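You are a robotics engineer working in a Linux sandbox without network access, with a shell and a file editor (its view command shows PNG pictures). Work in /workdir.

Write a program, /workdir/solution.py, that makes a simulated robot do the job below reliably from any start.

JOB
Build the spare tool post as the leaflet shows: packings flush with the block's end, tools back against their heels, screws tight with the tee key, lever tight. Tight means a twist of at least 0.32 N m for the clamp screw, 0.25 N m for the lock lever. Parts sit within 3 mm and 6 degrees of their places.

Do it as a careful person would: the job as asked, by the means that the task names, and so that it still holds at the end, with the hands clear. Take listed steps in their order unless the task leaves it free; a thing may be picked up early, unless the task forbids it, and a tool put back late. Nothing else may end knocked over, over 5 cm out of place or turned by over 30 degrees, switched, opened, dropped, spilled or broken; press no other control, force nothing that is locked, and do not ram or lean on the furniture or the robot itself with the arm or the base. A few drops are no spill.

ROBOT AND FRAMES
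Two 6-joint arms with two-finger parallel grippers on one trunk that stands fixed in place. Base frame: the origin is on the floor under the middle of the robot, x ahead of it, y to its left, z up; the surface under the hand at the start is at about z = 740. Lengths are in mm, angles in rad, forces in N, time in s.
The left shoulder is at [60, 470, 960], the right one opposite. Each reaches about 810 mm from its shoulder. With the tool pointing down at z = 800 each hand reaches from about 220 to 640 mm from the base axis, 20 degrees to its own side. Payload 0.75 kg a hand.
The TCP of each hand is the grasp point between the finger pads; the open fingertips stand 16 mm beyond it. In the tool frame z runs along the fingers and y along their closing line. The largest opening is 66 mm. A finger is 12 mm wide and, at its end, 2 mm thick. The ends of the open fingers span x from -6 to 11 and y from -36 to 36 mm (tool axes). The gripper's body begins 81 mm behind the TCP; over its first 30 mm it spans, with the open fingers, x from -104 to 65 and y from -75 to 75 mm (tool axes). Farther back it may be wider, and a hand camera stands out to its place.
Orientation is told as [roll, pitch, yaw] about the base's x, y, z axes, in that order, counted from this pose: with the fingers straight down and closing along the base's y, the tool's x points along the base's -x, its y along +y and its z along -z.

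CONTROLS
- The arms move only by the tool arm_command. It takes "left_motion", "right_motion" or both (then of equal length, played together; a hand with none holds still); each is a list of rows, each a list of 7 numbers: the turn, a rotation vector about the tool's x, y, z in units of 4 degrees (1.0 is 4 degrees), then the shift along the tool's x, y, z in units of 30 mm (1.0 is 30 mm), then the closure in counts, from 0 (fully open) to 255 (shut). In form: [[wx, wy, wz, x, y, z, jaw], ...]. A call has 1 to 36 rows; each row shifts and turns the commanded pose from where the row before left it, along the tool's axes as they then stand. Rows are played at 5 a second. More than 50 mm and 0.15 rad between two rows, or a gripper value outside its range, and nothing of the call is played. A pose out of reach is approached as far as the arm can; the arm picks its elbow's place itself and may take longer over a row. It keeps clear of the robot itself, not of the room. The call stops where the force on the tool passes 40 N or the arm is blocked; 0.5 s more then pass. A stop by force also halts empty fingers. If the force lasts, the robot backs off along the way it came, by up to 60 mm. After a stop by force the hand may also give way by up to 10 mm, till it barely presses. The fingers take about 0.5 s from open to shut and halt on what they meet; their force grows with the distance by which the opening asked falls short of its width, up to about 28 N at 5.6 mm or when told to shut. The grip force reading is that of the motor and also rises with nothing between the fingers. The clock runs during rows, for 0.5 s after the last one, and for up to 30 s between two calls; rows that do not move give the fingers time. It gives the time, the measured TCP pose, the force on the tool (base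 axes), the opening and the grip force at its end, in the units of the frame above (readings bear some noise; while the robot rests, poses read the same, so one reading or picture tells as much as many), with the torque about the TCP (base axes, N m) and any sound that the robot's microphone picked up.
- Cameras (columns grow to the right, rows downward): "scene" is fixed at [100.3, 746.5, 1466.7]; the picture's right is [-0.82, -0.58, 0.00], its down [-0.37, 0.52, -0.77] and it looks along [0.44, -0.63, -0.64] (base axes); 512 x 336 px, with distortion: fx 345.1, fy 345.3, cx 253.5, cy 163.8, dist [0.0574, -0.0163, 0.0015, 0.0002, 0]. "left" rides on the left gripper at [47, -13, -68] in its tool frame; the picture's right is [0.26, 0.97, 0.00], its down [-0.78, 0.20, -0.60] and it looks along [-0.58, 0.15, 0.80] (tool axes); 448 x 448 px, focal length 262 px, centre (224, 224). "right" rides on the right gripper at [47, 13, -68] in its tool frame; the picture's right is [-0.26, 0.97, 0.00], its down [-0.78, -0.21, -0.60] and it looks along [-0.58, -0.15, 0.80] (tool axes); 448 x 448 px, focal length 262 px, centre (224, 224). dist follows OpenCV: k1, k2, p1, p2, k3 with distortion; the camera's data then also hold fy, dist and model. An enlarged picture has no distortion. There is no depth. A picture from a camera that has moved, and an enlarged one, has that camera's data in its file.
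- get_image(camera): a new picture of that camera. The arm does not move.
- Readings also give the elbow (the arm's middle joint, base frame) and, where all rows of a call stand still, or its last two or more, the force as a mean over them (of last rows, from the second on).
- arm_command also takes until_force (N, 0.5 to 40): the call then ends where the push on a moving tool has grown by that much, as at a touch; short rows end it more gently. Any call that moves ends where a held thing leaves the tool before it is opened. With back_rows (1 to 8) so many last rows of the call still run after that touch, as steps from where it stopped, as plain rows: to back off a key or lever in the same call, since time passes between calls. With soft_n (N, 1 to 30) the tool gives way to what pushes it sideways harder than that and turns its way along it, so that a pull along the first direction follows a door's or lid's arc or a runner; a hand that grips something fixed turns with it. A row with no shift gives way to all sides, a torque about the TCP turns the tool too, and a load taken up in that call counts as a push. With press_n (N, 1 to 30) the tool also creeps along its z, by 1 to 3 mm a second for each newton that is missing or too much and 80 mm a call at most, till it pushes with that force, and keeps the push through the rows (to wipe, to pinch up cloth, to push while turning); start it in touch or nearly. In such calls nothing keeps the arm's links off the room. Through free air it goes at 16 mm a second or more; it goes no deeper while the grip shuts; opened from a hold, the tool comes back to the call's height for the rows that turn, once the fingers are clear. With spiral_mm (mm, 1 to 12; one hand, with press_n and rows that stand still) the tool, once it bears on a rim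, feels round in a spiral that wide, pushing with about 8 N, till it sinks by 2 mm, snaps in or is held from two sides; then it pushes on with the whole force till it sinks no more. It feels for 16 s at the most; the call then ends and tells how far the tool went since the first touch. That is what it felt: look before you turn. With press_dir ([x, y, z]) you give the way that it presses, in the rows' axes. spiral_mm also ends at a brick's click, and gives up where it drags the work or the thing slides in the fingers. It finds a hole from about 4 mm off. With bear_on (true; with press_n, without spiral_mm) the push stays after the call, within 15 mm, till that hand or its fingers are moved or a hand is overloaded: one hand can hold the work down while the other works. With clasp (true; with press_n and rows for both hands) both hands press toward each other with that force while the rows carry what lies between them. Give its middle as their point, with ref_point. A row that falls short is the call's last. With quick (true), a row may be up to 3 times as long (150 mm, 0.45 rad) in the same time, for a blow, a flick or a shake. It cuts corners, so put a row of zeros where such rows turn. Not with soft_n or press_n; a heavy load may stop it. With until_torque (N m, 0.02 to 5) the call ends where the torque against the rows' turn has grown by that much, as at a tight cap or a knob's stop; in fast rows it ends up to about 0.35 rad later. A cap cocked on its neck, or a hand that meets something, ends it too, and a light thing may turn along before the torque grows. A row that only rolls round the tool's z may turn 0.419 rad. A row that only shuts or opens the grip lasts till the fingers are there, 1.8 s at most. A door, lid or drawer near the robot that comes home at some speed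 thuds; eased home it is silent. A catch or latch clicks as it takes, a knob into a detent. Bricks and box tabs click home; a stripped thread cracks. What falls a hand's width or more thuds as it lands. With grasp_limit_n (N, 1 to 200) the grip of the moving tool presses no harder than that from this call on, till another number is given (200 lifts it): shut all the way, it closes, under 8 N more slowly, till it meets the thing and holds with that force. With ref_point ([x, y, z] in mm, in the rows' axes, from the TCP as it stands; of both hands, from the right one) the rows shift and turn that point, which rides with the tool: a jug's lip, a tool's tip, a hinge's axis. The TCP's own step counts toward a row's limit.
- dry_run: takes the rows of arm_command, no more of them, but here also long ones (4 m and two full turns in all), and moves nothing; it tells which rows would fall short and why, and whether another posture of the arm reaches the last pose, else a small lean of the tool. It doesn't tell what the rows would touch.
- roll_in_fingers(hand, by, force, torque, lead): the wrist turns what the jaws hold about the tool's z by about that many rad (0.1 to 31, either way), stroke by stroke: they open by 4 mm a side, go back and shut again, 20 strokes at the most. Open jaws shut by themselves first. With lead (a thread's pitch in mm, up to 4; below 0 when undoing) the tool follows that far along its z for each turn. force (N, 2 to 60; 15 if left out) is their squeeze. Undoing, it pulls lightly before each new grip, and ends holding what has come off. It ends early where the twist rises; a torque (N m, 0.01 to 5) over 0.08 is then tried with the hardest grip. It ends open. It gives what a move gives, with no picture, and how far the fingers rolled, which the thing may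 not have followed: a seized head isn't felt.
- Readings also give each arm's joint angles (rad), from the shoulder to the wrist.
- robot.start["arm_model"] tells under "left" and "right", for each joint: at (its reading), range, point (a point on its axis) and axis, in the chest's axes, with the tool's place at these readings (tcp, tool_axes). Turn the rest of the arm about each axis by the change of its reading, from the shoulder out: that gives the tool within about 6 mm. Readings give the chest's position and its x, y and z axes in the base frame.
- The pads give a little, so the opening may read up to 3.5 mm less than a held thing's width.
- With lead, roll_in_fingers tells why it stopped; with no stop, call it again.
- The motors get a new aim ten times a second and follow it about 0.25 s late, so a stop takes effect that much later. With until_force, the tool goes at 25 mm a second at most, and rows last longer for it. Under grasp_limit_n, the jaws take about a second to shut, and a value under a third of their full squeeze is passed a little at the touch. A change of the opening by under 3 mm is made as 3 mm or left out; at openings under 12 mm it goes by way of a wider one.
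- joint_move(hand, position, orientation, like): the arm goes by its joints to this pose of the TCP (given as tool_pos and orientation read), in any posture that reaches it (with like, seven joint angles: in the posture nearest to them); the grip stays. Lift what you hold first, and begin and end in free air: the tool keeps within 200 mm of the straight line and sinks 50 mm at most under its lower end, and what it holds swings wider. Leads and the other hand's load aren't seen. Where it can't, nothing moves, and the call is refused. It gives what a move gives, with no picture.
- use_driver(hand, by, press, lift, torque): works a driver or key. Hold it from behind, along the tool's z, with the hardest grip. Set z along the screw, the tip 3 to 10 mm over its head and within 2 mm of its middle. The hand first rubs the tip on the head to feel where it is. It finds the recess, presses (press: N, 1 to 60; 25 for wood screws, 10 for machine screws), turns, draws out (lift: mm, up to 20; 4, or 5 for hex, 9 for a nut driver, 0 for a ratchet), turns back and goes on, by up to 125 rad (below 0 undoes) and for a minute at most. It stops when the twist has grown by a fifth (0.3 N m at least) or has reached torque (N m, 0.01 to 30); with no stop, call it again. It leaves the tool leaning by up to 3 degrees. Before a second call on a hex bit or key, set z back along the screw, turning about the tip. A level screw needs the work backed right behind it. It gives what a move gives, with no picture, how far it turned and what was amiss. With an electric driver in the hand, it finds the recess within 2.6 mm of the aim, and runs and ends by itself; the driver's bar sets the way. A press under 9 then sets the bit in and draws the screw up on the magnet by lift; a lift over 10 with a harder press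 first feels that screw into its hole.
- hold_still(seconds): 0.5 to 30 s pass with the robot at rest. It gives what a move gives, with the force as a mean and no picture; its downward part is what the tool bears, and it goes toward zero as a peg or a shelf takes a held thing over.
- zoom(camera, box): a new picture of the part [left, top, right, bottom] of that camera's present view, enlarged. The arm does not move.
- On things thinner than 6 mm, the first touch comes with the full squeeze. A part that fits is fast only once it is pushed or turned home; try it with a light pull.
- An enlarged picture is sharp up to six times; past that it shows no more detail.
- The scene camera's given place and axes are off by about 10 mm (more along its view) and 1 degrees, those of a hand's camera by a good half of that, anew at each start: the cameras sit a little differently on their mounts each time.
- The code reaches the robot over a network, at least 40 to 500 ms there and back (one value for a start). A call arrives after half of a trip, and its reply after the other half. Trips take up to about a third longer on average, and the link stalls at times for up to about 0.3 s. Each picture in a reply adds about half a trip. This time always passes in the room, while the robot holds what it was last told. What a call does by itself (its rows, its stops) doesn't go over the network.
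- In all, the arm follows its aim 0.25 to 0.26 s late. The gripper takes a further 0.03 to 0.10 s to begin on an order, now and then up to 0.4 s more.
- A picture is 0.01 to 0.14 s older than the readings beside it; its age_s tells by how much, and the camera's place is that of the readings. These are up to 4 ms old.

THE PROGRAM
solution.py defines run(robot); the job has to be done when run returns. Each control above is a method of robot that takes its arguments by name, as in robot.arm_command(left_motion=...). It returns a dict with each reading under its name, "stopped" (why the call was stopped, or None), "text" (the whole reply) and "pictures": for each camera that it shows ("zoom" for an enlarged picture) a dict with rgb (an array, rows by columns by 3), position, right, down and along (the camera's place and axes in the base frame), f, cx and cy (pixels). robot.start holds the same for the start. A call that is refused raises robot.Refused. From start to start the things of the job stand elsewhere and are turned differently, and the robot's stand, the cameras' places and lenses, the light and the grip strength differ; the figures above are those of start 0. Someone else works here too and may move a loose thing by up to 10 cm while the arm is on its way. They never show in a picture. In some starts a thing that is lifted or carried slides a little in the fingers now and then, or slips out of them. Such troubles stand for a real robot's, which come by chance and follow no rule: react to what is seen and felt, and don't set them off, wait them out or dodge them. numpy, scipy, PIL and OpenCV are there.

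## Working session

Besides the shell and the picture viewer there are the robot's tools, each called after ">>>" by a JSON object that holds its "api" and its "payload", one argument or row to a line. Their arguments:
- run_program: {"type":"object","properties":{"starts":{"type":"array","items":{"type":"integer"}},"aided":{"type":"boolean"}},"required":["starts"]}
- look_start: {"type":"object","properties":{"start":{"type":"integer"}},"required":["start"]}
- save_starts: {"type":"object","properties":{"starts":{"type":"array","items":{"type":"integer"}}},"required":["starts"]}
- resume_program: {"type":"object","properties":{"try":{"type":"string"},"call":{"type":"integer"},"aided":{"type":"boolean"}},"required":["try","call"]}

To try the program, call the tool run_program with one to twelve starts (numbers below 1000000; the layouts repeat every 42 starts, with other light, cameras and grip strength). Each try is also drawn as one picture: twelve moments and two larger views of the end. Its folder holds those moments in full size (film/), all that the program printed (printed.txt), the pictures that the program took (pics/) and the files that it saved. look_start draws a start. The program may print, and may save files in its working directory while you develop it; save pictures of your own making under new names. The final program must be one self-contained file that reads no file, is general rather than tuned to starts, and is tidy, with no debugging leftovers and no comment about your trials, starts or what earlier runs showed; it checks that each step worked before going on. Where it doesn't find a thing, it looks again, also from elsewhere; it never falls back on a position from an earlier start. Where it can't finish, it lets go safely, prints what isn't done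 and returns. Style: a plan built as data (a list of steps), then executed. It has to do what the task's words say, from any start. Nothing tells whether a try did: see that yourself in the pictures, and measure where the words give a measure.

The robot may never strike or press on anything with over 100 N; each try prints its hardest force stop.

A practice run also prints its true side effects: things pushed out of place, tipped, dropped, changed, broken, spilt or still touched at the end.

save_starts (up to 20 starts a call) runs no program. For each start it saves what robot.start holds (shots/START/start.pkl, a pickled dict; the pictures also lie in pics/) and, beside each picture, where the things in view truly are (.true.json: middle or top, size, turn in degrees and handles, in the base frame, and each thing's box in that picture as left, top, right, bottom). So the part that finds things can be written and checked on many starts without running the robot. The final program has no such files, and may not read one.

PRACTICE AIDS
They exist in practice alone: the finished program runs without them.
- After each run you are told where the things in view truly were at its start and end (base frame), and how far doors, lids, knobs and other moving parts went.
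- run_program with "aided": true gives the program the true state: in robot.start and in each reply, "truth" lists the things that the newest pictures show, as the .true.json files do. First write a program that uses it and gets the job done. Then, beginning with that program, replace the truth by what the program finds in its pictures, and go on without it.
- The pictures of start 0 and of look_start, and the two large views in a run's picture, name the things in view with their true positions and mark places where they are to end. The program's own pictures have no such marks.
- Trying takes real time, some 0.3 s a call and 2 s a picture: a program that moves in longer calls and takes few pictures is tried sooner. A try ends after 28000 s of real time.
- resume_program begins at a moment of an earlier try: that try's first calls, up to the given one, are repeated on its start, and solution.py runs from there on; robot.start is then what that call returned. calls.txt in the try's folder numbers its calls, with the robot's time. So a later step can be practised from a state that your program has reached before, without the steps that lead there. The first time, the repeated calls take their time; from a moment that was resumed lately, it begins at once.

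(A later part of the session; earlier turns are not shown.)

>>> {"api": "run_program", "payload": {
  "starts": [40,41,159,164,210,213,216,219,222,227]
}}

```text
start 40: the program ran to its end; ended at 3411 s after 1539 calls; force stops 0; side effects: none; picture: runs/075_start40/film.png
truly, at the start (base frame, mm): bronze pivot sleeve middle [549.0, 32.0, 764.0], turned -103.0 degrees; seating ring middle [329.0, -30.0, 744.0], turned -149.0 degrees; slotted tool block middle [335.0, 72.0, 761.0], turned -102.0 degrees; heeled packing middle [294.0, 319.0, 748.0], turned -167.0 degrees; green lathe tool middle [428.0, 369.0, 746.0], turned -129.0 degrees; heeled packing middle [279.0, 189.0, 748.0], turned -175.0 degrees; green lathe tool middle [442.0, 206.0, 746.0], turned -173.0 degrees; tall post collar middle [316.0, -211.0, 754.0], turned -73.0 degrees; brass thrust washer middle [565.0, -219.0, 762.0], turned -117.0 degrees; clamp screw middle [271.0, -266.0, 745.0], turned -128.0 degrees; clamp screw middle [397.0, -247.0, 745.0], turned 148.0 degrees; clamp screw middle [282.0, -394.0, 745.0], turned -115.0 degrees; clamp screw middle [401.0, -383.0, 745.0], turned -101.0 degrees; lock lever middle [576.0, -310.0, 751.0], turned -39.0 degrees; screw block middle [350.0, -380.0, 751.0], turned -90.0 degrees; washer peg middle [565.0, -219.0, 752.0], turned -117.0 degrees
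truly, at the end (base frame, mm): seating ring middle [460.0, -71.0, 798.0], turned -91.0 degrees; slotted tool block middle [460.0, -71.0, 823.0], turned -92.0 degrees; heeled packing middle [473.0, -93.0, 820.0], turned 89.0 degrees; green lathe tool middle [457.0, -92.0, 823.0], turned 89.0 degrees; heeled packing middle [447.0, -49.0, 820.0], turned -90.0 degrees; green lathe tool middle [464.0, -49.0, 823.0], turned -91.0 degrees; tall post collar middle [460.0, -70.0, 858.0], turned -134.0 degrees; clamp screw middle [446.0, -49.0, 844.0], turned -137.0 degrees; clamp screw middle [473.0, -92.0, 844.0], turned -87.0 degrees; clamp screw middle [474.0, -50.0, 844.0], turned 87.0 degrees; lock lever middle [481.0, -87.0, 899.0], turned -128.0 degrees; red tee key middle [505.0, -509.0, 799.0], turned -77.0 degrees; screw block middle [350.0, -380.0, 751.0], turned -90.0 degrees; key block middle [506.0, -510.0, 757.0], turned -77.0 degrees; packing rest middle [350.0, 260.0, 747.0], turned -90.0 degrees; washer peg middle [564.0, -219.0, 752.0], turned -117.0 degrees
0 s: calibrate the arms on the slide
93 s: find the parts
141 s: bring the parts within reach
141 s: put the sleeve on
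233 s: put the ring on
326 s: put the block on
423 s: put packing 1 in
544 s: put packing 2 in
    the packing is not where it was
773 s: put tool 1 in
    the tool does not go into its slot
    the tool does not go into its slot
1329 s: put tool 2 in
1460 s: run screw 1 down
1745 s: run screw 2 down
2003 s: run screw 3 down
2349 s: run screw 4 down
2590 s: check slot 1
2598 s: check slot 2
2602 s: look at the socket of screw 1
2610 s: look at the socket of screw 2
2613 s: look at the socket of screw 3
2615 s: look at the socket of screw 4
2617 s: tighten screw 1
2707 s: tighten screw 2
2761 s: tighten screw 3
2836 s: tighten screw 4
2894 s: put the key back
2947 s: square the block
2998 s: put the collar on
3061 s: put the washer on
3135 s: run the lever down
3351 s: tighten the lever
3398 s: take the hands away
The tool post is built.

start 41: the program ran to its end; ended at 3331 s after 1497 calls; force stops 0; side effects: none; picture: runs/075_start41/film.png
truly, at the start (base frame, mm): bronze pivot sleeve middle [266.0, 25.0, 764.0], turned -54.0 degrees; seating ring middle [709.0, 307.0, 744.0], turned 13.0 degrees; slotted tool block middle [363.0, 212.0, 761.0], turned -80.0 degrees; heeled packing middle [406.0, 510.0, 756.0], turned 70.0 degrees; green lathe tool middle [617.0, 378.0, 746.0], turned -173.0 degrees; heeled packing middle [286.0, 284.0, 748.0], turned -162.0 degrees; green lathe tool middle [468.0, 268.0, 746.0], turned 129.0 degrees; tall post collar middle [313.0, -113.0, 754.0], turned 106.0 degrees; brass thrust washer middle [470.0, -121.0, 762.0], turned -59.0 degrees; clamp screw middle [392.0, -95.0, 745.0], turned -17.0 degrees; clamp screw middle [284.0, -192.0, 745.0], turned 109.0 degrees; clamp screw middle [366.0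, -286.0, 761.0], turned -83.0 degrees; clamp screw middle [306.0, -287.0, 745.0], turned -148.0 degrees; lock lever middle [542.0, -164.0, 751.0], turned 86.0 degrees; washer peg middle [470.0, -121.0, 752.0], turned -59.0 degrees; screw block middle [364.0, -264.0, 751.0], turned -83.0 degrees
truly, at the end (base frame, mm): seating ring middle [460.0, 79.0, 798.0], turned -91.0 degrees; slotted tool block middle [460.0, 80.0, 823.0], turned -89.0 degrees; heeled packing middle [473.0, 59.0, 820.0], turned 93.0 degrees; green lathe tool middle [457.0, 59.0, 823.0], turned 91.0 degrees; heeled packing middle [447.0, 101.0, 820.0], turned -89.0 degrees; green lathe tool middle [464.0, 101.0, 823.0], turned -89.0 degrees; tall post collar middle [460.0, 80.0, 858.0], turned 119.0 degrees; brass thrust washer middle [460.0, 80.0, 874.0], turned -106.0 degrees; clamp screw middle [446.0, 59.0, 844.0], turned -130.0 degrees; clamp screw middle [474.0, 101.0, 844.0], turned 112.0 degrees; clamp screw middle [446.0, 101.0, 844.0], turned -145.0 degrees; clamp screw middle [474.0, 59.0, 844.0], turned -82.0 degrees; lock lever middle [486.0, 77.0, 899.0], turned -97.0 degrees; red tee key middle [472.0, -353.0, 799.0], turned -90.0 degrees; key block middle [471.0, -353.0, 757.0], turned -91.0 degrees; packing rest middle [457.0, 478.0, 747.0], turned -101.0 degrees
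0 s: calibrate the arms on the slide
100 s: find the parts
182 s: bring the parts within reach
182 s: put the sleeve on
258 s: put the ring on
339 s: put the block on
426 s: put packing 1 in
513 s: put packing 2 in
672 s: put tool 1 in
    the tool is not where it was
907 s: put tool 2 in
1057 s: run screw 1 down
1358 s: run screw 2 down
1626 s: run screw 3 down
1942 s: run screw 4 down
2260 s: check slot 1
2270 s: check slot 2
2274 s: look at the socket of screw 1
2282 s: look at the socket of screw 2
2285 s: look at the socket of screw 3
2287 s: look at the socket of screw 4
2290 s: tighten screw 1
2395 s: tighten screw 2
2445 s: tighten screw 3
2515 s: tighten screw 4
2740 s: put the key back
2810 s: square the block
2844 s: put the collar on
2910 s: put the washer on
2982 s: run the lever down
3191 s: tighten the lever
3321 s: take the hands away
The tool post is built.

start 159: the program ran to its end; ended at 3607 s after 1473 calls; force stops 0; side effects: none; picture: runs/075_start159/film.png
truly, at the start (base frame, mm): bronze pivot sleeve middle [640.0, 247.0, 764.0], turned 139.0 degrees; seating ring middle [673.0, 476.0, 744.0], turned 101.0 degrees; slotted tool block middle [422.0, 332.0, 761.0], turned -69.0 degrees; heeled packing middle [299.0, 430.0, 748.0], turned 10.0 degrees; green lathe tool middle [426.0, 485.0, 746.0], turned -171.0 degrees; heeled packing middle [335.0, 337.0, 748.0], turned 176.0 degrees; green lathe tool middle [576.0, 407.0, 746.0], turned 152.0 degrees; tall post collar middle [561.0, 122.0, 754.0], turned 17.0 degrees; brass thrust washer middle [501.0, -94.0, 762.0], turned -100.0 degrees; clamp screw middle [384.0, -45.0, 745.0], turned 103.0 degrees; clamp screw middle [341.0, -60.0, 745.0], turned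 116.0 degrees; clamp screw middle [327.0, -206.0, 761.0], turned -83.0 degrees; clamp screw middle [359.0, -261.0, 745.0], turned 144.0 degrees; lock lever middle [598.0, -101.0, 751.0], turned 27.0 degrees; red tee key middle [427.0, -256.0, 799.0], turned -112.0 degrees; screw block middle [324.0, -184.0, 751.0], turned -83.0 degrees
truly, at the end (base frame, mm): slotted tool block middle [460.0, 130.0, 823.0], turned -89.0 degrees; heeled packing middle [447.0, 151.0, 820.0], turned -89.0 degrees; green lathe tool middle [456.0, 109.0, 823.0], turned 90.0 degrees; heeled packing middle [473.0, 109.0, 820.0], turned 90.0 degrees; green lathe tool middle [464.0, 151.0, 823.0], turned -89.0 degrees; tall post collar middle [460.0, 130.0, 858.0], turned 14.0 degrees; brass thrust washer middle [460.0, 130.0, 874.0], turned -47.0 degrees; clamp screw middle [446.0, 109.0, 844.0], turned -160.0 degrees; clamp screw middle [473.0, 151.0, 844.0], turned 112.0 degrees; clamp screw middle [445.0, 151.0, 844.0], turned -64.0 degrees; clamp screw middle [474.0, 109.0, 844.0], turned -86.0 degrees; lock lever middle [481.0, 114.0, 899.0], turned -127.0 degrees; red tee key middle [427.0, -257.0, 799.0], turned -111.0 degrees; packing rest middle [350.0, 460.0, 747.0], turned -90.0 degrees; key block middle [427.0, -255.0, 757.0], turned -112.0 degrees; screw block middle [322.0, -182.0, 751.0], turned -83.0 degrees
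0 s: calibrate the arms on the slide
106 s: find the parts
218 s: bring the parts within reach
218 s: put the sleeve on
300 s: put the ring on
400 s: put the block on
492 s: put packing 1 in
591 s: put packing 2 in
784 s: put tool 1 in
969 s: put tool 2 in
1092 s: run screw 1 down
1395 s: run screw 2 down
1696 s: run screw 3 down
2066 s: run screw 4 down
2541 s: check slot 1
2550 s: check slot 2
2555 s: look at the socket of screw 1
2565 s: look at the socket of screw 2
2568 s: look at the socket of screw 3
2571 s: look at the socket of screw 4
2578 s: tighten screw 1
2698 s: tighten screw 2
2780 s: tighten screw 3
2863 s: tighten screw 4
2960 s: put the key back
3068 s: square the block
3109 s: put the collar on
3180 s: put the washer on
3263 s: run the lever down
3525 s: tighten the lever
3596 s: take the hands away
The tool post is built.

start 164: the program ran to its end; ended at 4101 s after 1726 calls; force stops 0; side effects: none; picture: runs/075_start164/film.png
truly, at the start (base frame, mm): bronze pivot sleeve middle [533.0, -236.0, 764.0], turned -152.0 degrees; seating ring middle [542.0, 128.0, 744.0], turned -4.0 degrees; slotted tool block middle [290.0, -100.0, 761.0], turned -104.0 degrees; heeled packing middle [304.0, 269.0, 748.0], turned -161.0 degrees; green lathe tool middle [576.0, 269.0, 746.0], turned 168.0 degrees; heeled packing middle [264.0, 47.0, 746.0], turned 149.0 degrees; green lathe tool middle [443.0, 220.0, 746.0], turned 130.0 degrees; tall post collar middle [314.0, -314.0, 754.0], turned -168.0 degrees; brass thrust washer middle [387.0, -369.0, 762.0], turned -74.0 degrees; clamp screw middle [292.0, -430.0, 745.0], turned 156.0 degrees; clamp screw middle [385.0, -504.0, 745.0], turned -131.0 degrees; clamp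 screw middle [298.0, -519.0, 745.0], turned -138.0 degrees; clamp screw middle [260.0, -492.0, 745.0], turned 81.0 degrees; lock lever middle [534.0, -434.0, 751.0], turned 13.0 degrees; packing rest middle [304.0, 25.0, 747.0], turned -112.0 degrees; red tee key middle [605.0, -582.0, 799.0], turned -102.0 degrees
truly, at the end (base frame, mm): seating ring middle [460.0, -170.0, 798.0], turned -93.0 degrees; slotted tool block middle [460.0, -170.0, 823.0], turned 91.0 degrees; green lathe tool middle [457.0, -191.0, 823.0], turned 91.0 degrees; heeled packing middle [473.0, -191.0, 820.0], turned 93.0 degrees; green lathe tool middle [464.0, -145.0, 823.0], turned -84.0 degrees; clamp screw middle [446.0, -191.0, 844.0], turned -102.0 degrees; lock lever middle [483.0, -183.0, 899.0], turned -120.0 degrees; washer peg middle [387.0, -369.0, 752.0], turned -74.0 degrees; screw block middle [356.0, -502.0, 751.0], turned -91.0 degrees; red tee key middle [605.0, -582.0, 799.0], turned -103.0 degrees; key block middle [604.0, -582.0, 757.0], turned -102.0 degrees
0 s: calibrate the arms on the slide
102 s: find the parts
210 s: bring the parts within reach
210 s: put the sleeve on
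301 s: put the ring on
444 s: put the block on
537 s: put packing 1 in
684 s: put packing 2 in
939 s: put tool 1 in
1096 s: put tool 2 in
1238 s: run screw 1 down
1493 s: run screw 2 down
1811 s: run screw 3 down
2226 s: run screw 4 down
2488 s: check slot 1
2505 s: check slot 2
2511 s: look at the socket of screw 1
2516 s: look at the socket of screw 2
2518 s: look at the socket of screw 3
2521 s: look at the socket of screw 4
2524 s: tighten screw 1
3334 s: tighten screw 2
3376 s: tighten screw 3
3422 s: tighten screw 4
3610 s: put the key back
3659 s: square the block
3698 s: put the collar on
3776 s: put the washer on
3849 s: run the lever down
4039 s: tighten the lever
4090 s: take the hands away
The tool post is built.

start 210: the program ran to its end; ended at 3846 s after 1768 calls; force stops 0; side effects: none; picture: runs/075_start210/film.png
truly, at the start (base frame, mm): bronze pivot sleeve middle [442.0, 23.0, 764.0], turned 88.0 degrees; seating ring middle [723.0, 318.0, 744.0], turned 32.0 degrees; slotted tool block middle [529.0, 233.0, 761.0], turned 90.0 degrees; heeled packing middle [431.0, 447.0, 748.0], turned -113.0 degrees; green lathe tool middle [679.0, 426.0, 746.0], turned -100.0 degrees; heeled packing middle [402.0, 303.0, 748.0], turned 177.0 degrees; green lathe tool middle [540.0, 388.0, 746.0], turned -107.0 degrees; tall post collar middle [542.0, -383.0, 754.0], turned 34.0 degrees; brass thrust washer middle [659.0, -107.0, 762.0], turned -126.0 degrees; clamp screw middle [412.0, -49.0, 745.0], turned -64.0 degrees; clamp screw middle [546.0, -171.0, 745.0], turned -115.0 degrees; clamp screw middle [367.0, -268.0, 745.0], turned 87.0 degrees; clamp screw middle [370.0, -354.0, 745.0], turned 96.0 degrees; lock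 lever middle [650.0, -264.0, 751.0], turned -16.0 degrees; packing rest middle [450.0, 360.0, 747.0], turned -90.0 degrees; screw block middle [450.0, -280.0, 751.0], turned -90.0 degrees
truly, at the end (base frame, mm): seating ring middle [560.0, 29.0, 798.0], turned -93.0 degrees; slotted tool block middle [560.0, 30.0, 823.0], turned 91.0 degrees; heeled packing middle [576.0, 9.0, 820.0], turned 94.0 degrees; green lathe tool middle [560.0, 9.0, 823.0], turned 91.0 degrees; heeled packing middle [548.0, 52.0, 820.0], turned -89.0 degrees; green lathe tool middle [564.0, 51.0, 823.0], turned -89.0 degrees; tall post collar middle [560.0, 30.0, 858.0], turned 65.0 degrees; brass thrust washer middle [560.0, 30.0, 874.0], turned -113.0 degrees; clamp screw middle [547.0, 9.0, 844.0], turned -140.0 degrees; clamp screw middle [546.0, 51.0, 844.0], turned 170.0 degrees; clamp screw middle [575.0, 9.0, 844.0], turned -138.0 degrees; lock lever middle [552.0, 5.0, 899.0], turned 162.0 degrees; packing rest middle [450.0, 360.0, 747.0], turned -90.0 degrees; screw block middle [450.0, -280.0, 751.0], turned -90.0 degrees; red tee key middle [690.0, -361.0, 799.0], turned -66.0 degrees; key block middle [689.0, -361.0, 757.0], turned -66.0 degrees
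0 s: calibrate the arms on the slide
100 s: find the parts
146 s: bring the parts within reach
146 s: put the sleeve on
240 s: put the ring on
364 s: put the block on
450 s: put packing 1 in
556 s: put packing 2 in
775 s: put tool 1 in
926 s: put tool 2 in
1065 s: run screw 1 down
1383 s: run screw 2 down
1850 s: run screw 3 down
2272 s: run screw 4 down
2784 s: check slot 1
2796 s: check slot 2
2800 s: look at the socket of screw 1
2810 s: look at the socket of screw 2
2813 s: look at the socket of screw 3
2816 s: look at the socket of screw 4
2818 s: tighten screw 1
2919 s: tighten screw 2
3026 s: tighten screw 3
3067 s: tighten screw 4
3124 s: put the key back
3196 s: square the block
3229 s: put the collar on
3299 s: put the washer on
3367 s: run the lever down
3571 s: tighten the lever
3836 s: take the hands away
The tool post is built.

start 213: the program ran to its end; ended at 3151 s after 1433 calls; force stops 0; side effects: none; picture: runs/075_start213/film.png
truly, at the start (base frame, mm): bronze pivot sleeve middle [526.0, 402.0, 764.0], turned -176.0 degrees; seating ring middle [406.0, 340.0, 744.0], turned -102.0 degrees; slotted tool block middle [500.0, 279.0, 761.0], turned 165.0 degrees; heeled packing middle [424.0, 574.0, 748.0], turned -17.0 degrees; green lathe tool middle [601.0, 488.0, 746.0], turned 94.0 degrees; heeled packing middle [427.0, 461.0, 761.0], turned -58.0 degrees; green lathe tool middle [622.0, 432.0, 746.0], turned -110.0 degrees; tall post collar middle [363.0, 90.0, 754.0], turned 147.0 degrees; brass thrust washer middle [508.0, -73.0, 762.0], turned -66.0 degrees; clamp screw middle [443.0, -57.0, 745.0], turned 9.0 degrees; clamp screw middle [322.0, -161.0, 745.0], turned -92.0 degrees; clamp screw middle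 [332.0, -103.0, 745.0], turned -50.0 degrees; clamp screw middle [376.0, -313.0, 745.0], turned -149.0 degrees; lock lever middle [616.0, -155.0, 751.0], turned 10.0 degrees; screw block middle [400.0, -180.0, 751.0], turned -90.0 degrees; washer peg middle [508.0, -73.0, 752.0], turned -66.0 degrees
truly, at the end (base frame, mm): seating ring middle [510.0, 129.0, 798.0], turned -91.0 degrees; slotted tool block middle [510.0, 130.0, 823.0], turned -89.0 degrees; heeled packing middle [524.0, 108.0, 820.0], turned 91.0 degrees; green lathe tool middle [508.0, 107.0, 823.0], turned 89.0 degrees; heeled packing middle [498.0, 150.0, 820.0], turned -89.0 degrees; green lathe tool middle [514.0, 151.0, 823.0], turned -91.0 degrees; tall post collar middle [510.0, 130.0, 858.0], turned 146.0 degrees; brass thrust washer middle [510.0, 130.0, 874.0], turned -85.0 degrees; clamp screw middle [496.0, 151.0, 844.0], turned 95.0 degrees; clamp screw middle [524.0, 151.0, 844.0], turned 72.0 degrees; clamp screw middle [497.0, 109.0, 844.0], turned -180.0 degrees; clamp screw middle [525.0, 109.0, 844.0], turned -123.0 degrees; lock lever middle [483.0, 129.0, 899.0], turned 92.0 degrees; packing rest middle [454.0, 506.0, 747.0], turned -89.0 degrees; screw block middle [400.0, -180.0, 751.0], turned -90.0 degrees; red tee key middle [688.0, -245.0, 799.0], turned -86.0 degrees
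0 s: calibrate the arms on the slide
90 s: find the parts
138 s: bring the parts within reach
138 s: put the sleeve on
220 s: put the ring on
308 s: put the block on
393 s: put packing 1 in
497 s: put packing 2 in
640 s: put tool 1 in
748 s: put tool 2 in
912 s: run screw 1 down
1218 s: run screw 2 down
1493 s: run screw 3 down
1768 s: run screw 4 down
2313 s: check slot 1
2323 s: check slot 2
2335 s: look at the socket of screw 1
2345 s: look at the socket of screw 2
2348 s: look at the socket of screw 3
2350 s: look at the socket of screw 4
2352 s: tighten screw 1
2461 s: tighten screw 2
2516 s: tighten screw 3
2564 s: tighten screw 4
2604 s: put the key back
2682 s: square the block
2724 s: put the collar on
2784 s: put the washer on
2848 s: run the lever down
3077 s: tighten the lever
3142 s: take the hands away
The tool post is built.

start 216: the program ran to its end; ended at 3240 s after 1394 calls; force stops 0; side effects: none; picture: runs/075_start216/film.png
truly, at the start (base frame, mm): bronze pivot sleeve middle [667.0, 163.0, 764.0], turned 2.0 degrees; seating ring middle [301.0, 100.0, 744.0], turned -91.0 degrees; slotted tool block middle [515.0, 159.0, 761.0], turned 30.0 degrees; heeled packing middle [276.0, 394.0, 748.0], turned 156.0 degrees; green lathe tool middle [646.0, 445.0, 746.0], turned -119.0 degrees; heeled packing middle [467.0, 248.0, 748.0], turned -118.0 degrees; green lathe tool middle [579.0, 251.0, 746.0], turned 72.0 degrees; tall post collar middle [440.0, -280.0, 754.0], turned 96.0 degrees; brass thrust washer middle [382.0, -145.0, 762.0], turned -118.0 degrees; clamp screw middle [289.0, -174.0, 745.0], turned 126.0 degrees; clamp screw middle [264.0, -127.0, 745.0], turned -158.0 degrees; clamp screw middle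 [273.0, -224.0, 745.0], turned -154.0 degrees; clamp screw middle [271.0, -387.0, 745.0], turned -103.0 degrees; lock lever middle [559.0, -183.0, 751.0], turned -90.0 degrees; packing rest middle [484.0, 311.0, 747.0], turned -93.0 degrees; washer peg middle [382.0, -145.0, 752.0], turned -118.0 degrees
truly, at the end (base frame, mm): seating ring middle [460.0, 29.0, 798.0], turned -91.0 degrees; slotted tool block middle [460.0, 30.0, 823.0], turned 91.0 degrees; heeled packing middle [474.0, 8.0, 820.0], turned 92.0 degrees; green lathe tool middle [458.0, 9.0, 823.0], turned 92.0 degrees; heeled packing middle [447.0, 52.0, 820.0], turned -89.0 degrees; green lathe tool middle [463.0, 53.0, 823.0], turned -90.0 degrees; tall post collar middle [460.0, 30.0, 858.0], turned 94.0 degrees; brass thrust washer middle [460.0, 30.0, 874.0], turned -108.0 degrees; clamp screw middle [446.0, 51.0, 844.0], turned -117.0 degrees; clamp screw middle [446.0, 9.0, 844.0], turned -118.0 degrees; clamp screw middle [474.0, 9.0, 844.0], turned -123.0 degrees; lock lever middle [483.0, 17.0, 899.0], turned -119.0 degrees; screw block middle [350.0, -280.0, 751.0], turned -90.0 degrees; red tee key middle [580.0, -305.0, 799.0], turned -62.0 degrees; packing rest middle [484.0, 311.0, 747.0], turned -93.0 degrees; key block middle [580.0, -305.0, 757.0], turned -62.0 degrees
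0 s: calibrate the arms on the slide
105 s: find the parts
189 s: bring the parts within reach
189 s: put the sleeve on
274 s: put the ring on
346 s: put the block on
436 s: put packing 1 in
541 s: put packing 2 in
742 s: put tool 1 in
925 s: put tool 2 in
1100 s: run screw 1 down
1399 s: run screw 2 down
1673 s: run screw 3 down
2014 s: run screw 4 down
2263 s: check slot 1
2271 s: check slot 2
2276 s: look at the socket of screw 1
2284 s: look at the socket of screw 2
2287 s: look at the socket of screw 3
2289 s: look at the socket of screw 4
2295 s: tighten screw 1
2460 s: tighten screw 2
2515 s: tighten screw 3
2566 s: tighten screw 4
2622 s: put the key back
2677 s: square the block
2718 s: put the collar on
2789 s: put the washer on
2933 s: run the lever down
3177 s: tighten the lever
3230 s: take the hands away
The tool post is built.

start 219: the program ran to its end; ended at 3838 s after 1593 calls; force stops 0; side effects: none; picture: runs/075_start219/film.png
truly, at the start (base frame, mm): bronze pivot sleeve middle [650.0, 379.0, 764.0], turned -158.0 degrees; seating ring middle [390.0, -138.0, 744.0], turned 130.0 degrees; slotted tool block middle [429.0, 38.0, 761.0], turned 84.0 degrees; heeled packing middle [338.0, 298.0, 748.0], turned -58.0 degrees; green lathe tool middle [486.0, 248.0, 746.0], turned -162.0 degrees; heeled packing middle [377.0, 185.0, 748.0], turned 103.0 degrees; green lathe tool middle [591.0, 192.0, 746.0], turned 97.0 degrees; tall post collar middle [356.0, -222.0, 754.0], turned -6.0 degrees; brass thrust washer middle [571.0, -307.0, 762.0], turned -81.0 degrees; clamp screw middle [455.0, -285.0, 745.0], turned -50.0 degrees; clamp screw middle [321.0, -289.0, 745.0], turned -169.0 degrees; clamp screw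 middle [315.0, -388.0, 745.0], turned -129.0 degrees; clamp screw middle [483.0, -531.0, 745.0], turned 83.0 degrees; lock lever middle [591.0, -379.0, 751.0], turned 9.0 degrees; packing rest middle [400.0, 260.0, 747.0], turned -90.0 degrees; screw block middle [400.0, -380.0, 751.0], turned -90.0 degrees
truly, at the end (base frame, mm): bronze pivot sleeve middle [510.0, -70.0, 818.0], turned -132.0 degrees; seating ring middle [510.0, -71.0, 798.0], turned -91.0 degrees; slotted tool block middle [510.0, -70.0, 823.0], turned 91.0 degrees; heeled packing middle [523.0, -91.0, 820.0], turned 92.0 degrees; green lathe tool middle [507.0, -91.0, 823.0], turned 91.0 degrees; heeled packing middle [496.0, -49.0, 820.0], turned -87.0 degrees; tall post collar middle [510.0, -70.0, 858.0], turned -22.0 degrees; brass thrust washer middle [510.0, -70.0, 874.0], turned -114.0 degrees; clamp screw middle [495.0, -49.0, 844.0], turned -156.0 degrees; clamp screw middle [496.0, -91.0, 844.0], turned -92.0 degrees; clamp screw middle [524.0, -91.0, 844.0], turned -122.0 degrees; lock lever middle [534.0, -82.0, 899.0], turned -117.0 degrees; screw block middle [400.0, -380.0, 751.0], turned -90.0 degrees; packing rest middle [400.0, 260.0, 747.0], turned -90.0 degrees; red tee key middle [660.0, -499.0, 799.0], turned -112.0 degrees; washer peg middle [571.0, -307.0, 752.0], turned -81.0 degrees
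0 s: calibrate the arms on the slide
100 s: find the parts
153 s: bring the parts within reach
153 s: put the sleeve on
269 s: put the ring on
372 s: put the block on
479 s: put packing 1 in
    the packing is not where it was
744 s: put packing 2 in
    the packing is not in the fingers
1028 s: put tool 1 in
    the tool is not in the fingers
1236 s: put tool 2 in
1480 s: run screw 1 down
1786 s: run screw 2 down
2027 s: run screw 3 down
2664 s: run screw 4 down
2956 s: check slot 1
2969 s: check slot 2
2974 s: look at the socket of screw 1
2983 s: look at the socket of screw 2
2986 s: look at the socket of screw 3
2989 s: look at the socket of screw 4
2991 s: tighten screw 1
3115 s: tighten screw 2
3166 s: tighten screw 3
3236 s: tighten screw 4
3312 s: put the key back
3368 s: square the block
3410 s: put the collar on
3486 s: put the washer on
3565 s: run the lever down
3708 s: tighten the lever
3828 s: take the hands away
The tool post is built.

start 222: the program ran to its end; ended at 1188 s after 575 calls; force stops 0; side effects: none; picture: runs/075_start222/film.png
truly, at the start (base frame, mm): bronze pivot sleeve middle [438.0, 110.0, 764.0], turned 110.0 degrees; seating ring middle [648.0, 205.0, 744.0], turned -173.0 degrees; slotted tool block middle [545.0, 233.0, 761.0], turned -3.0 degrees; heeled packing middle [444.0, 473.0, 748.0], turned -1.0 degrees; green lathe tool middle [723.0, 390.0, 746.0], turned -48.0 degrees; heeled packing middle [469.0, 307.0, 762.0], turned -80.0 degrees; green lathe tool middle [613.0, 361.0, 746.0], turned -92.0 degrees; tall post collar middle [435.0, -99.0, 754.0], turned 117.0 degrees; brass thrust washer middle [569.0, -197.0, 762.0], turned -87.0 degrees; clamp screw middle [367.0, -125.0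, 745.0], turned -100.0 degrees; clamp screw middle [393.0, -199.0, 745.0], turned -3.0 degrees; clamp screw middle [369.0, -293.0, 745.0], turned -103.0 degrees; clamp screw middle [460.0, -427.0, 745.0], turned -130.0 degrees; lock lever middle [667.0, -215.0, 751.0], turned 121.0 degrees; packing rest middle [465.0, 332.0, 747.0], turned -80.0 degrees; screw block middle [450.0, -280.0, 751.0], turned -90.0 degrees
truly, at the end (base frame, mm): bronze pivot sleeve middle [560.0, 30.0, 818.0], turned 166.0 degrees; seating ring middle [560.0, 30.0, 811.0], turned -67.0 degrees; slotted tool block middle [545.0, 233.0, 761.0], turned -3.0 degrees; heeled packing middle [444.0, 473.0, 748.0], turned -1.0 degrees; green lathe tool middle [723.0, 390.0, 746.0], turned -48.0 degrees; heeled packing middle [469.0, 307.0, 762.0], turned -80.0 degrees; green lathe tool middle [613.0, 361.0, 746.0], turned -92.0 degrees; tall post collar middle [435.0, -99.0, 754.0], turned 117.0 degrees; brass thrust washer middle [569.0, -197.0, 762.0], turned -87.0 degrees; clamp screw middle [393.0, -199.0, 745.0], turned -3.0 degrees; clamp screw middle [369.0, -293.0, 745.0], turned -103.0 degrees; clamp screw middle [460.0, -427.0, 745.0], turned -130.0 degrees; lock lever middle [667.0, -215.0, 751.0], turned 121.0 degrees; red tee key middle [532.0, -332.0, 799.0], turned -105.0 degrees; packing rest middle [465.0, 332.0, 747.0], turned -80.0 degrees; screw block middle [450.0, -280.0, 751.0], turned -90.0 degrees
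0 s: calibrate the arms on the slide
96 s: find the parts
162 s: bring the parts within reach
162 s: put the sleeve on
246 s: put the ring on
    the ring sits too askew in the fingers
    the ring is not in the fingers
    the ring is not seen in its place
    the ring is not seen in its place
    the ring is not on its seat
    the ring is not seen in its place
    the ring is not seen in its place
Not done: put the ring on; put the block on; put packing 1 in; put packing 2 in; put tool 1 in; put tool 2 in; run screw 1 down; run screw 2 down; run screw 3 down; run screw 4 down; check slot 1; check slot 2; look at the socket of screw 1; look at the socket of screw 2; look at the socket of screw 3; look at the socket of screw 4; tighten screw 1; tighten screw 2; tighten screw 3; tighten screw 4; put the key back; square the block; put the collar on; put the washer on; run the lever down; tighten the lever; take the hands away

start 227: the program ran to its end; ended at 3189 s after 1450 calls; force stops 0; side effects: none; picture: runs/075_start227/film.png
truly, at the start (base frame, mm): bronze pivot sleeve middle [487.0, 250.0, 764.0], turned -4.0 degrees; seating ring middle [358.0, 216.0, 744.0], turned 88.0 degrees; slotted tool block middle [555.0, 215.0, 761.0], turned 81.0 degrees; heeled packing middle [391.0, 314.0, 748.0], turned 165.0 degrees; green lathe tool middle [418.0, 427.0, 746.0], turned -174.0 degrees; heeled packing middle [325.0, 240.0, 748.0], turned 173.0 degrees; green lathe tool middle [499.0, 366.0, 746.0], turned -128.0 degrees; tall post collar middle [495.0, 141.0, 754.0], turned -141.0 degrees; brass thrust washer middle [506.0, -199.0, 762.0], turned -90.0 degrees; clamp screw middle [301.0, -65.0, 745.0], turned 99.0 degrees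; clamp screw middle [472.0, -261.0, 745.0], turned -138.0 degrees; clamp screw middle [289.0, -218.0, 745.0], turned -177.0 degrees; clamp screw middle [401.0, -387.0, 745.0], turned -147.0 degrees; lock lever middle [578.0, -308.0, 762.0], turned -103.0 degrees; screw block middle [350.0, -280.0, 751.0], turned -90.0 degrees; washer peg middle [506.0, -199.0, 752.0], turned -90.0 degrees
truly, at the end (base frame, mm): slotted tool block middle [460.0, 30.0, 823.0], turned 90.0 degrees; heeled packing middle [473.0, 9.0, 820.0], turned 91.0 degrees; green lathe tool middle [457.0, 9.0, 823.0], turned 90.0 degrees; heeled packing middle [447.0, 50.0, 820.0], turned -90.0 degrees; green lathe tool middle [463.0, 51.0, 823.0], turned -90.0 degrees; tall post collar middle [460.0, 30.0, 858.0], turned -156.0 degrees; brass thrust washer middle [460.0, 30.0, 874.0], turned -121.0 degrees; clamp screw middle [446.0, 51.0, 844.0], turned -126.0 degrees; clamp screw middle [446.0, 9.0, 844.0], turned -83.0 degrees; clamp screw middle [474.0, 51.0, 844.0], turned 131.0 degrees; clamp screw middle [474.0, 9.0, 844.0], turned -104.0 degrees; lock lever middle [486.0, 35.0, 899.0], turned -78.0 degrees; packing rest middle [350.0, 360.0, 747.0], turned -90.0 degrees; screw block middle [350.0, -280.0, 751.0], turned -90.0 degrees; red tee key middle [609.0, -404.0, 799.0], turned 78.0 degrees; key block middle [610.0, -404.0, 757.0], turned -101.0 degrees
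0 s: calibrate the arms on the slide
98 s: find the parts
145 s: bring the parts within reach
145 s: put the sleeve on
232 s: put the ring on
318 s: put the block on
389 s: put packing 1 in
486 s: put packing 2 in
620 s: put tool 1 in
764 s: put tool 2 in
864 s: run screw 1 down
1144 s: run screw 2 down
1395 s: run screw 3 down
1709 s: run screw 4 down
1986 s: check slot 1
2021 s: check slot 2
2034 s: look at the socket of screw 1
2044 s: look at the socket of screw 2
2046 s: look at the socket of screw 3
2048 s: look at the socket of screw 4
2053 s: tighten screw 1
2438 s: tighten screw 2
2616 s: tighten screw 3
2654 s: tighten screw 4
2702 s: put the key back
2818 s: square the block
2849 s: put the collar on
2911 s: put the washer on
2981 s: run the lever down
3138 s: tighten the lever
3179 s: take the hands away
The tool post is built.
```

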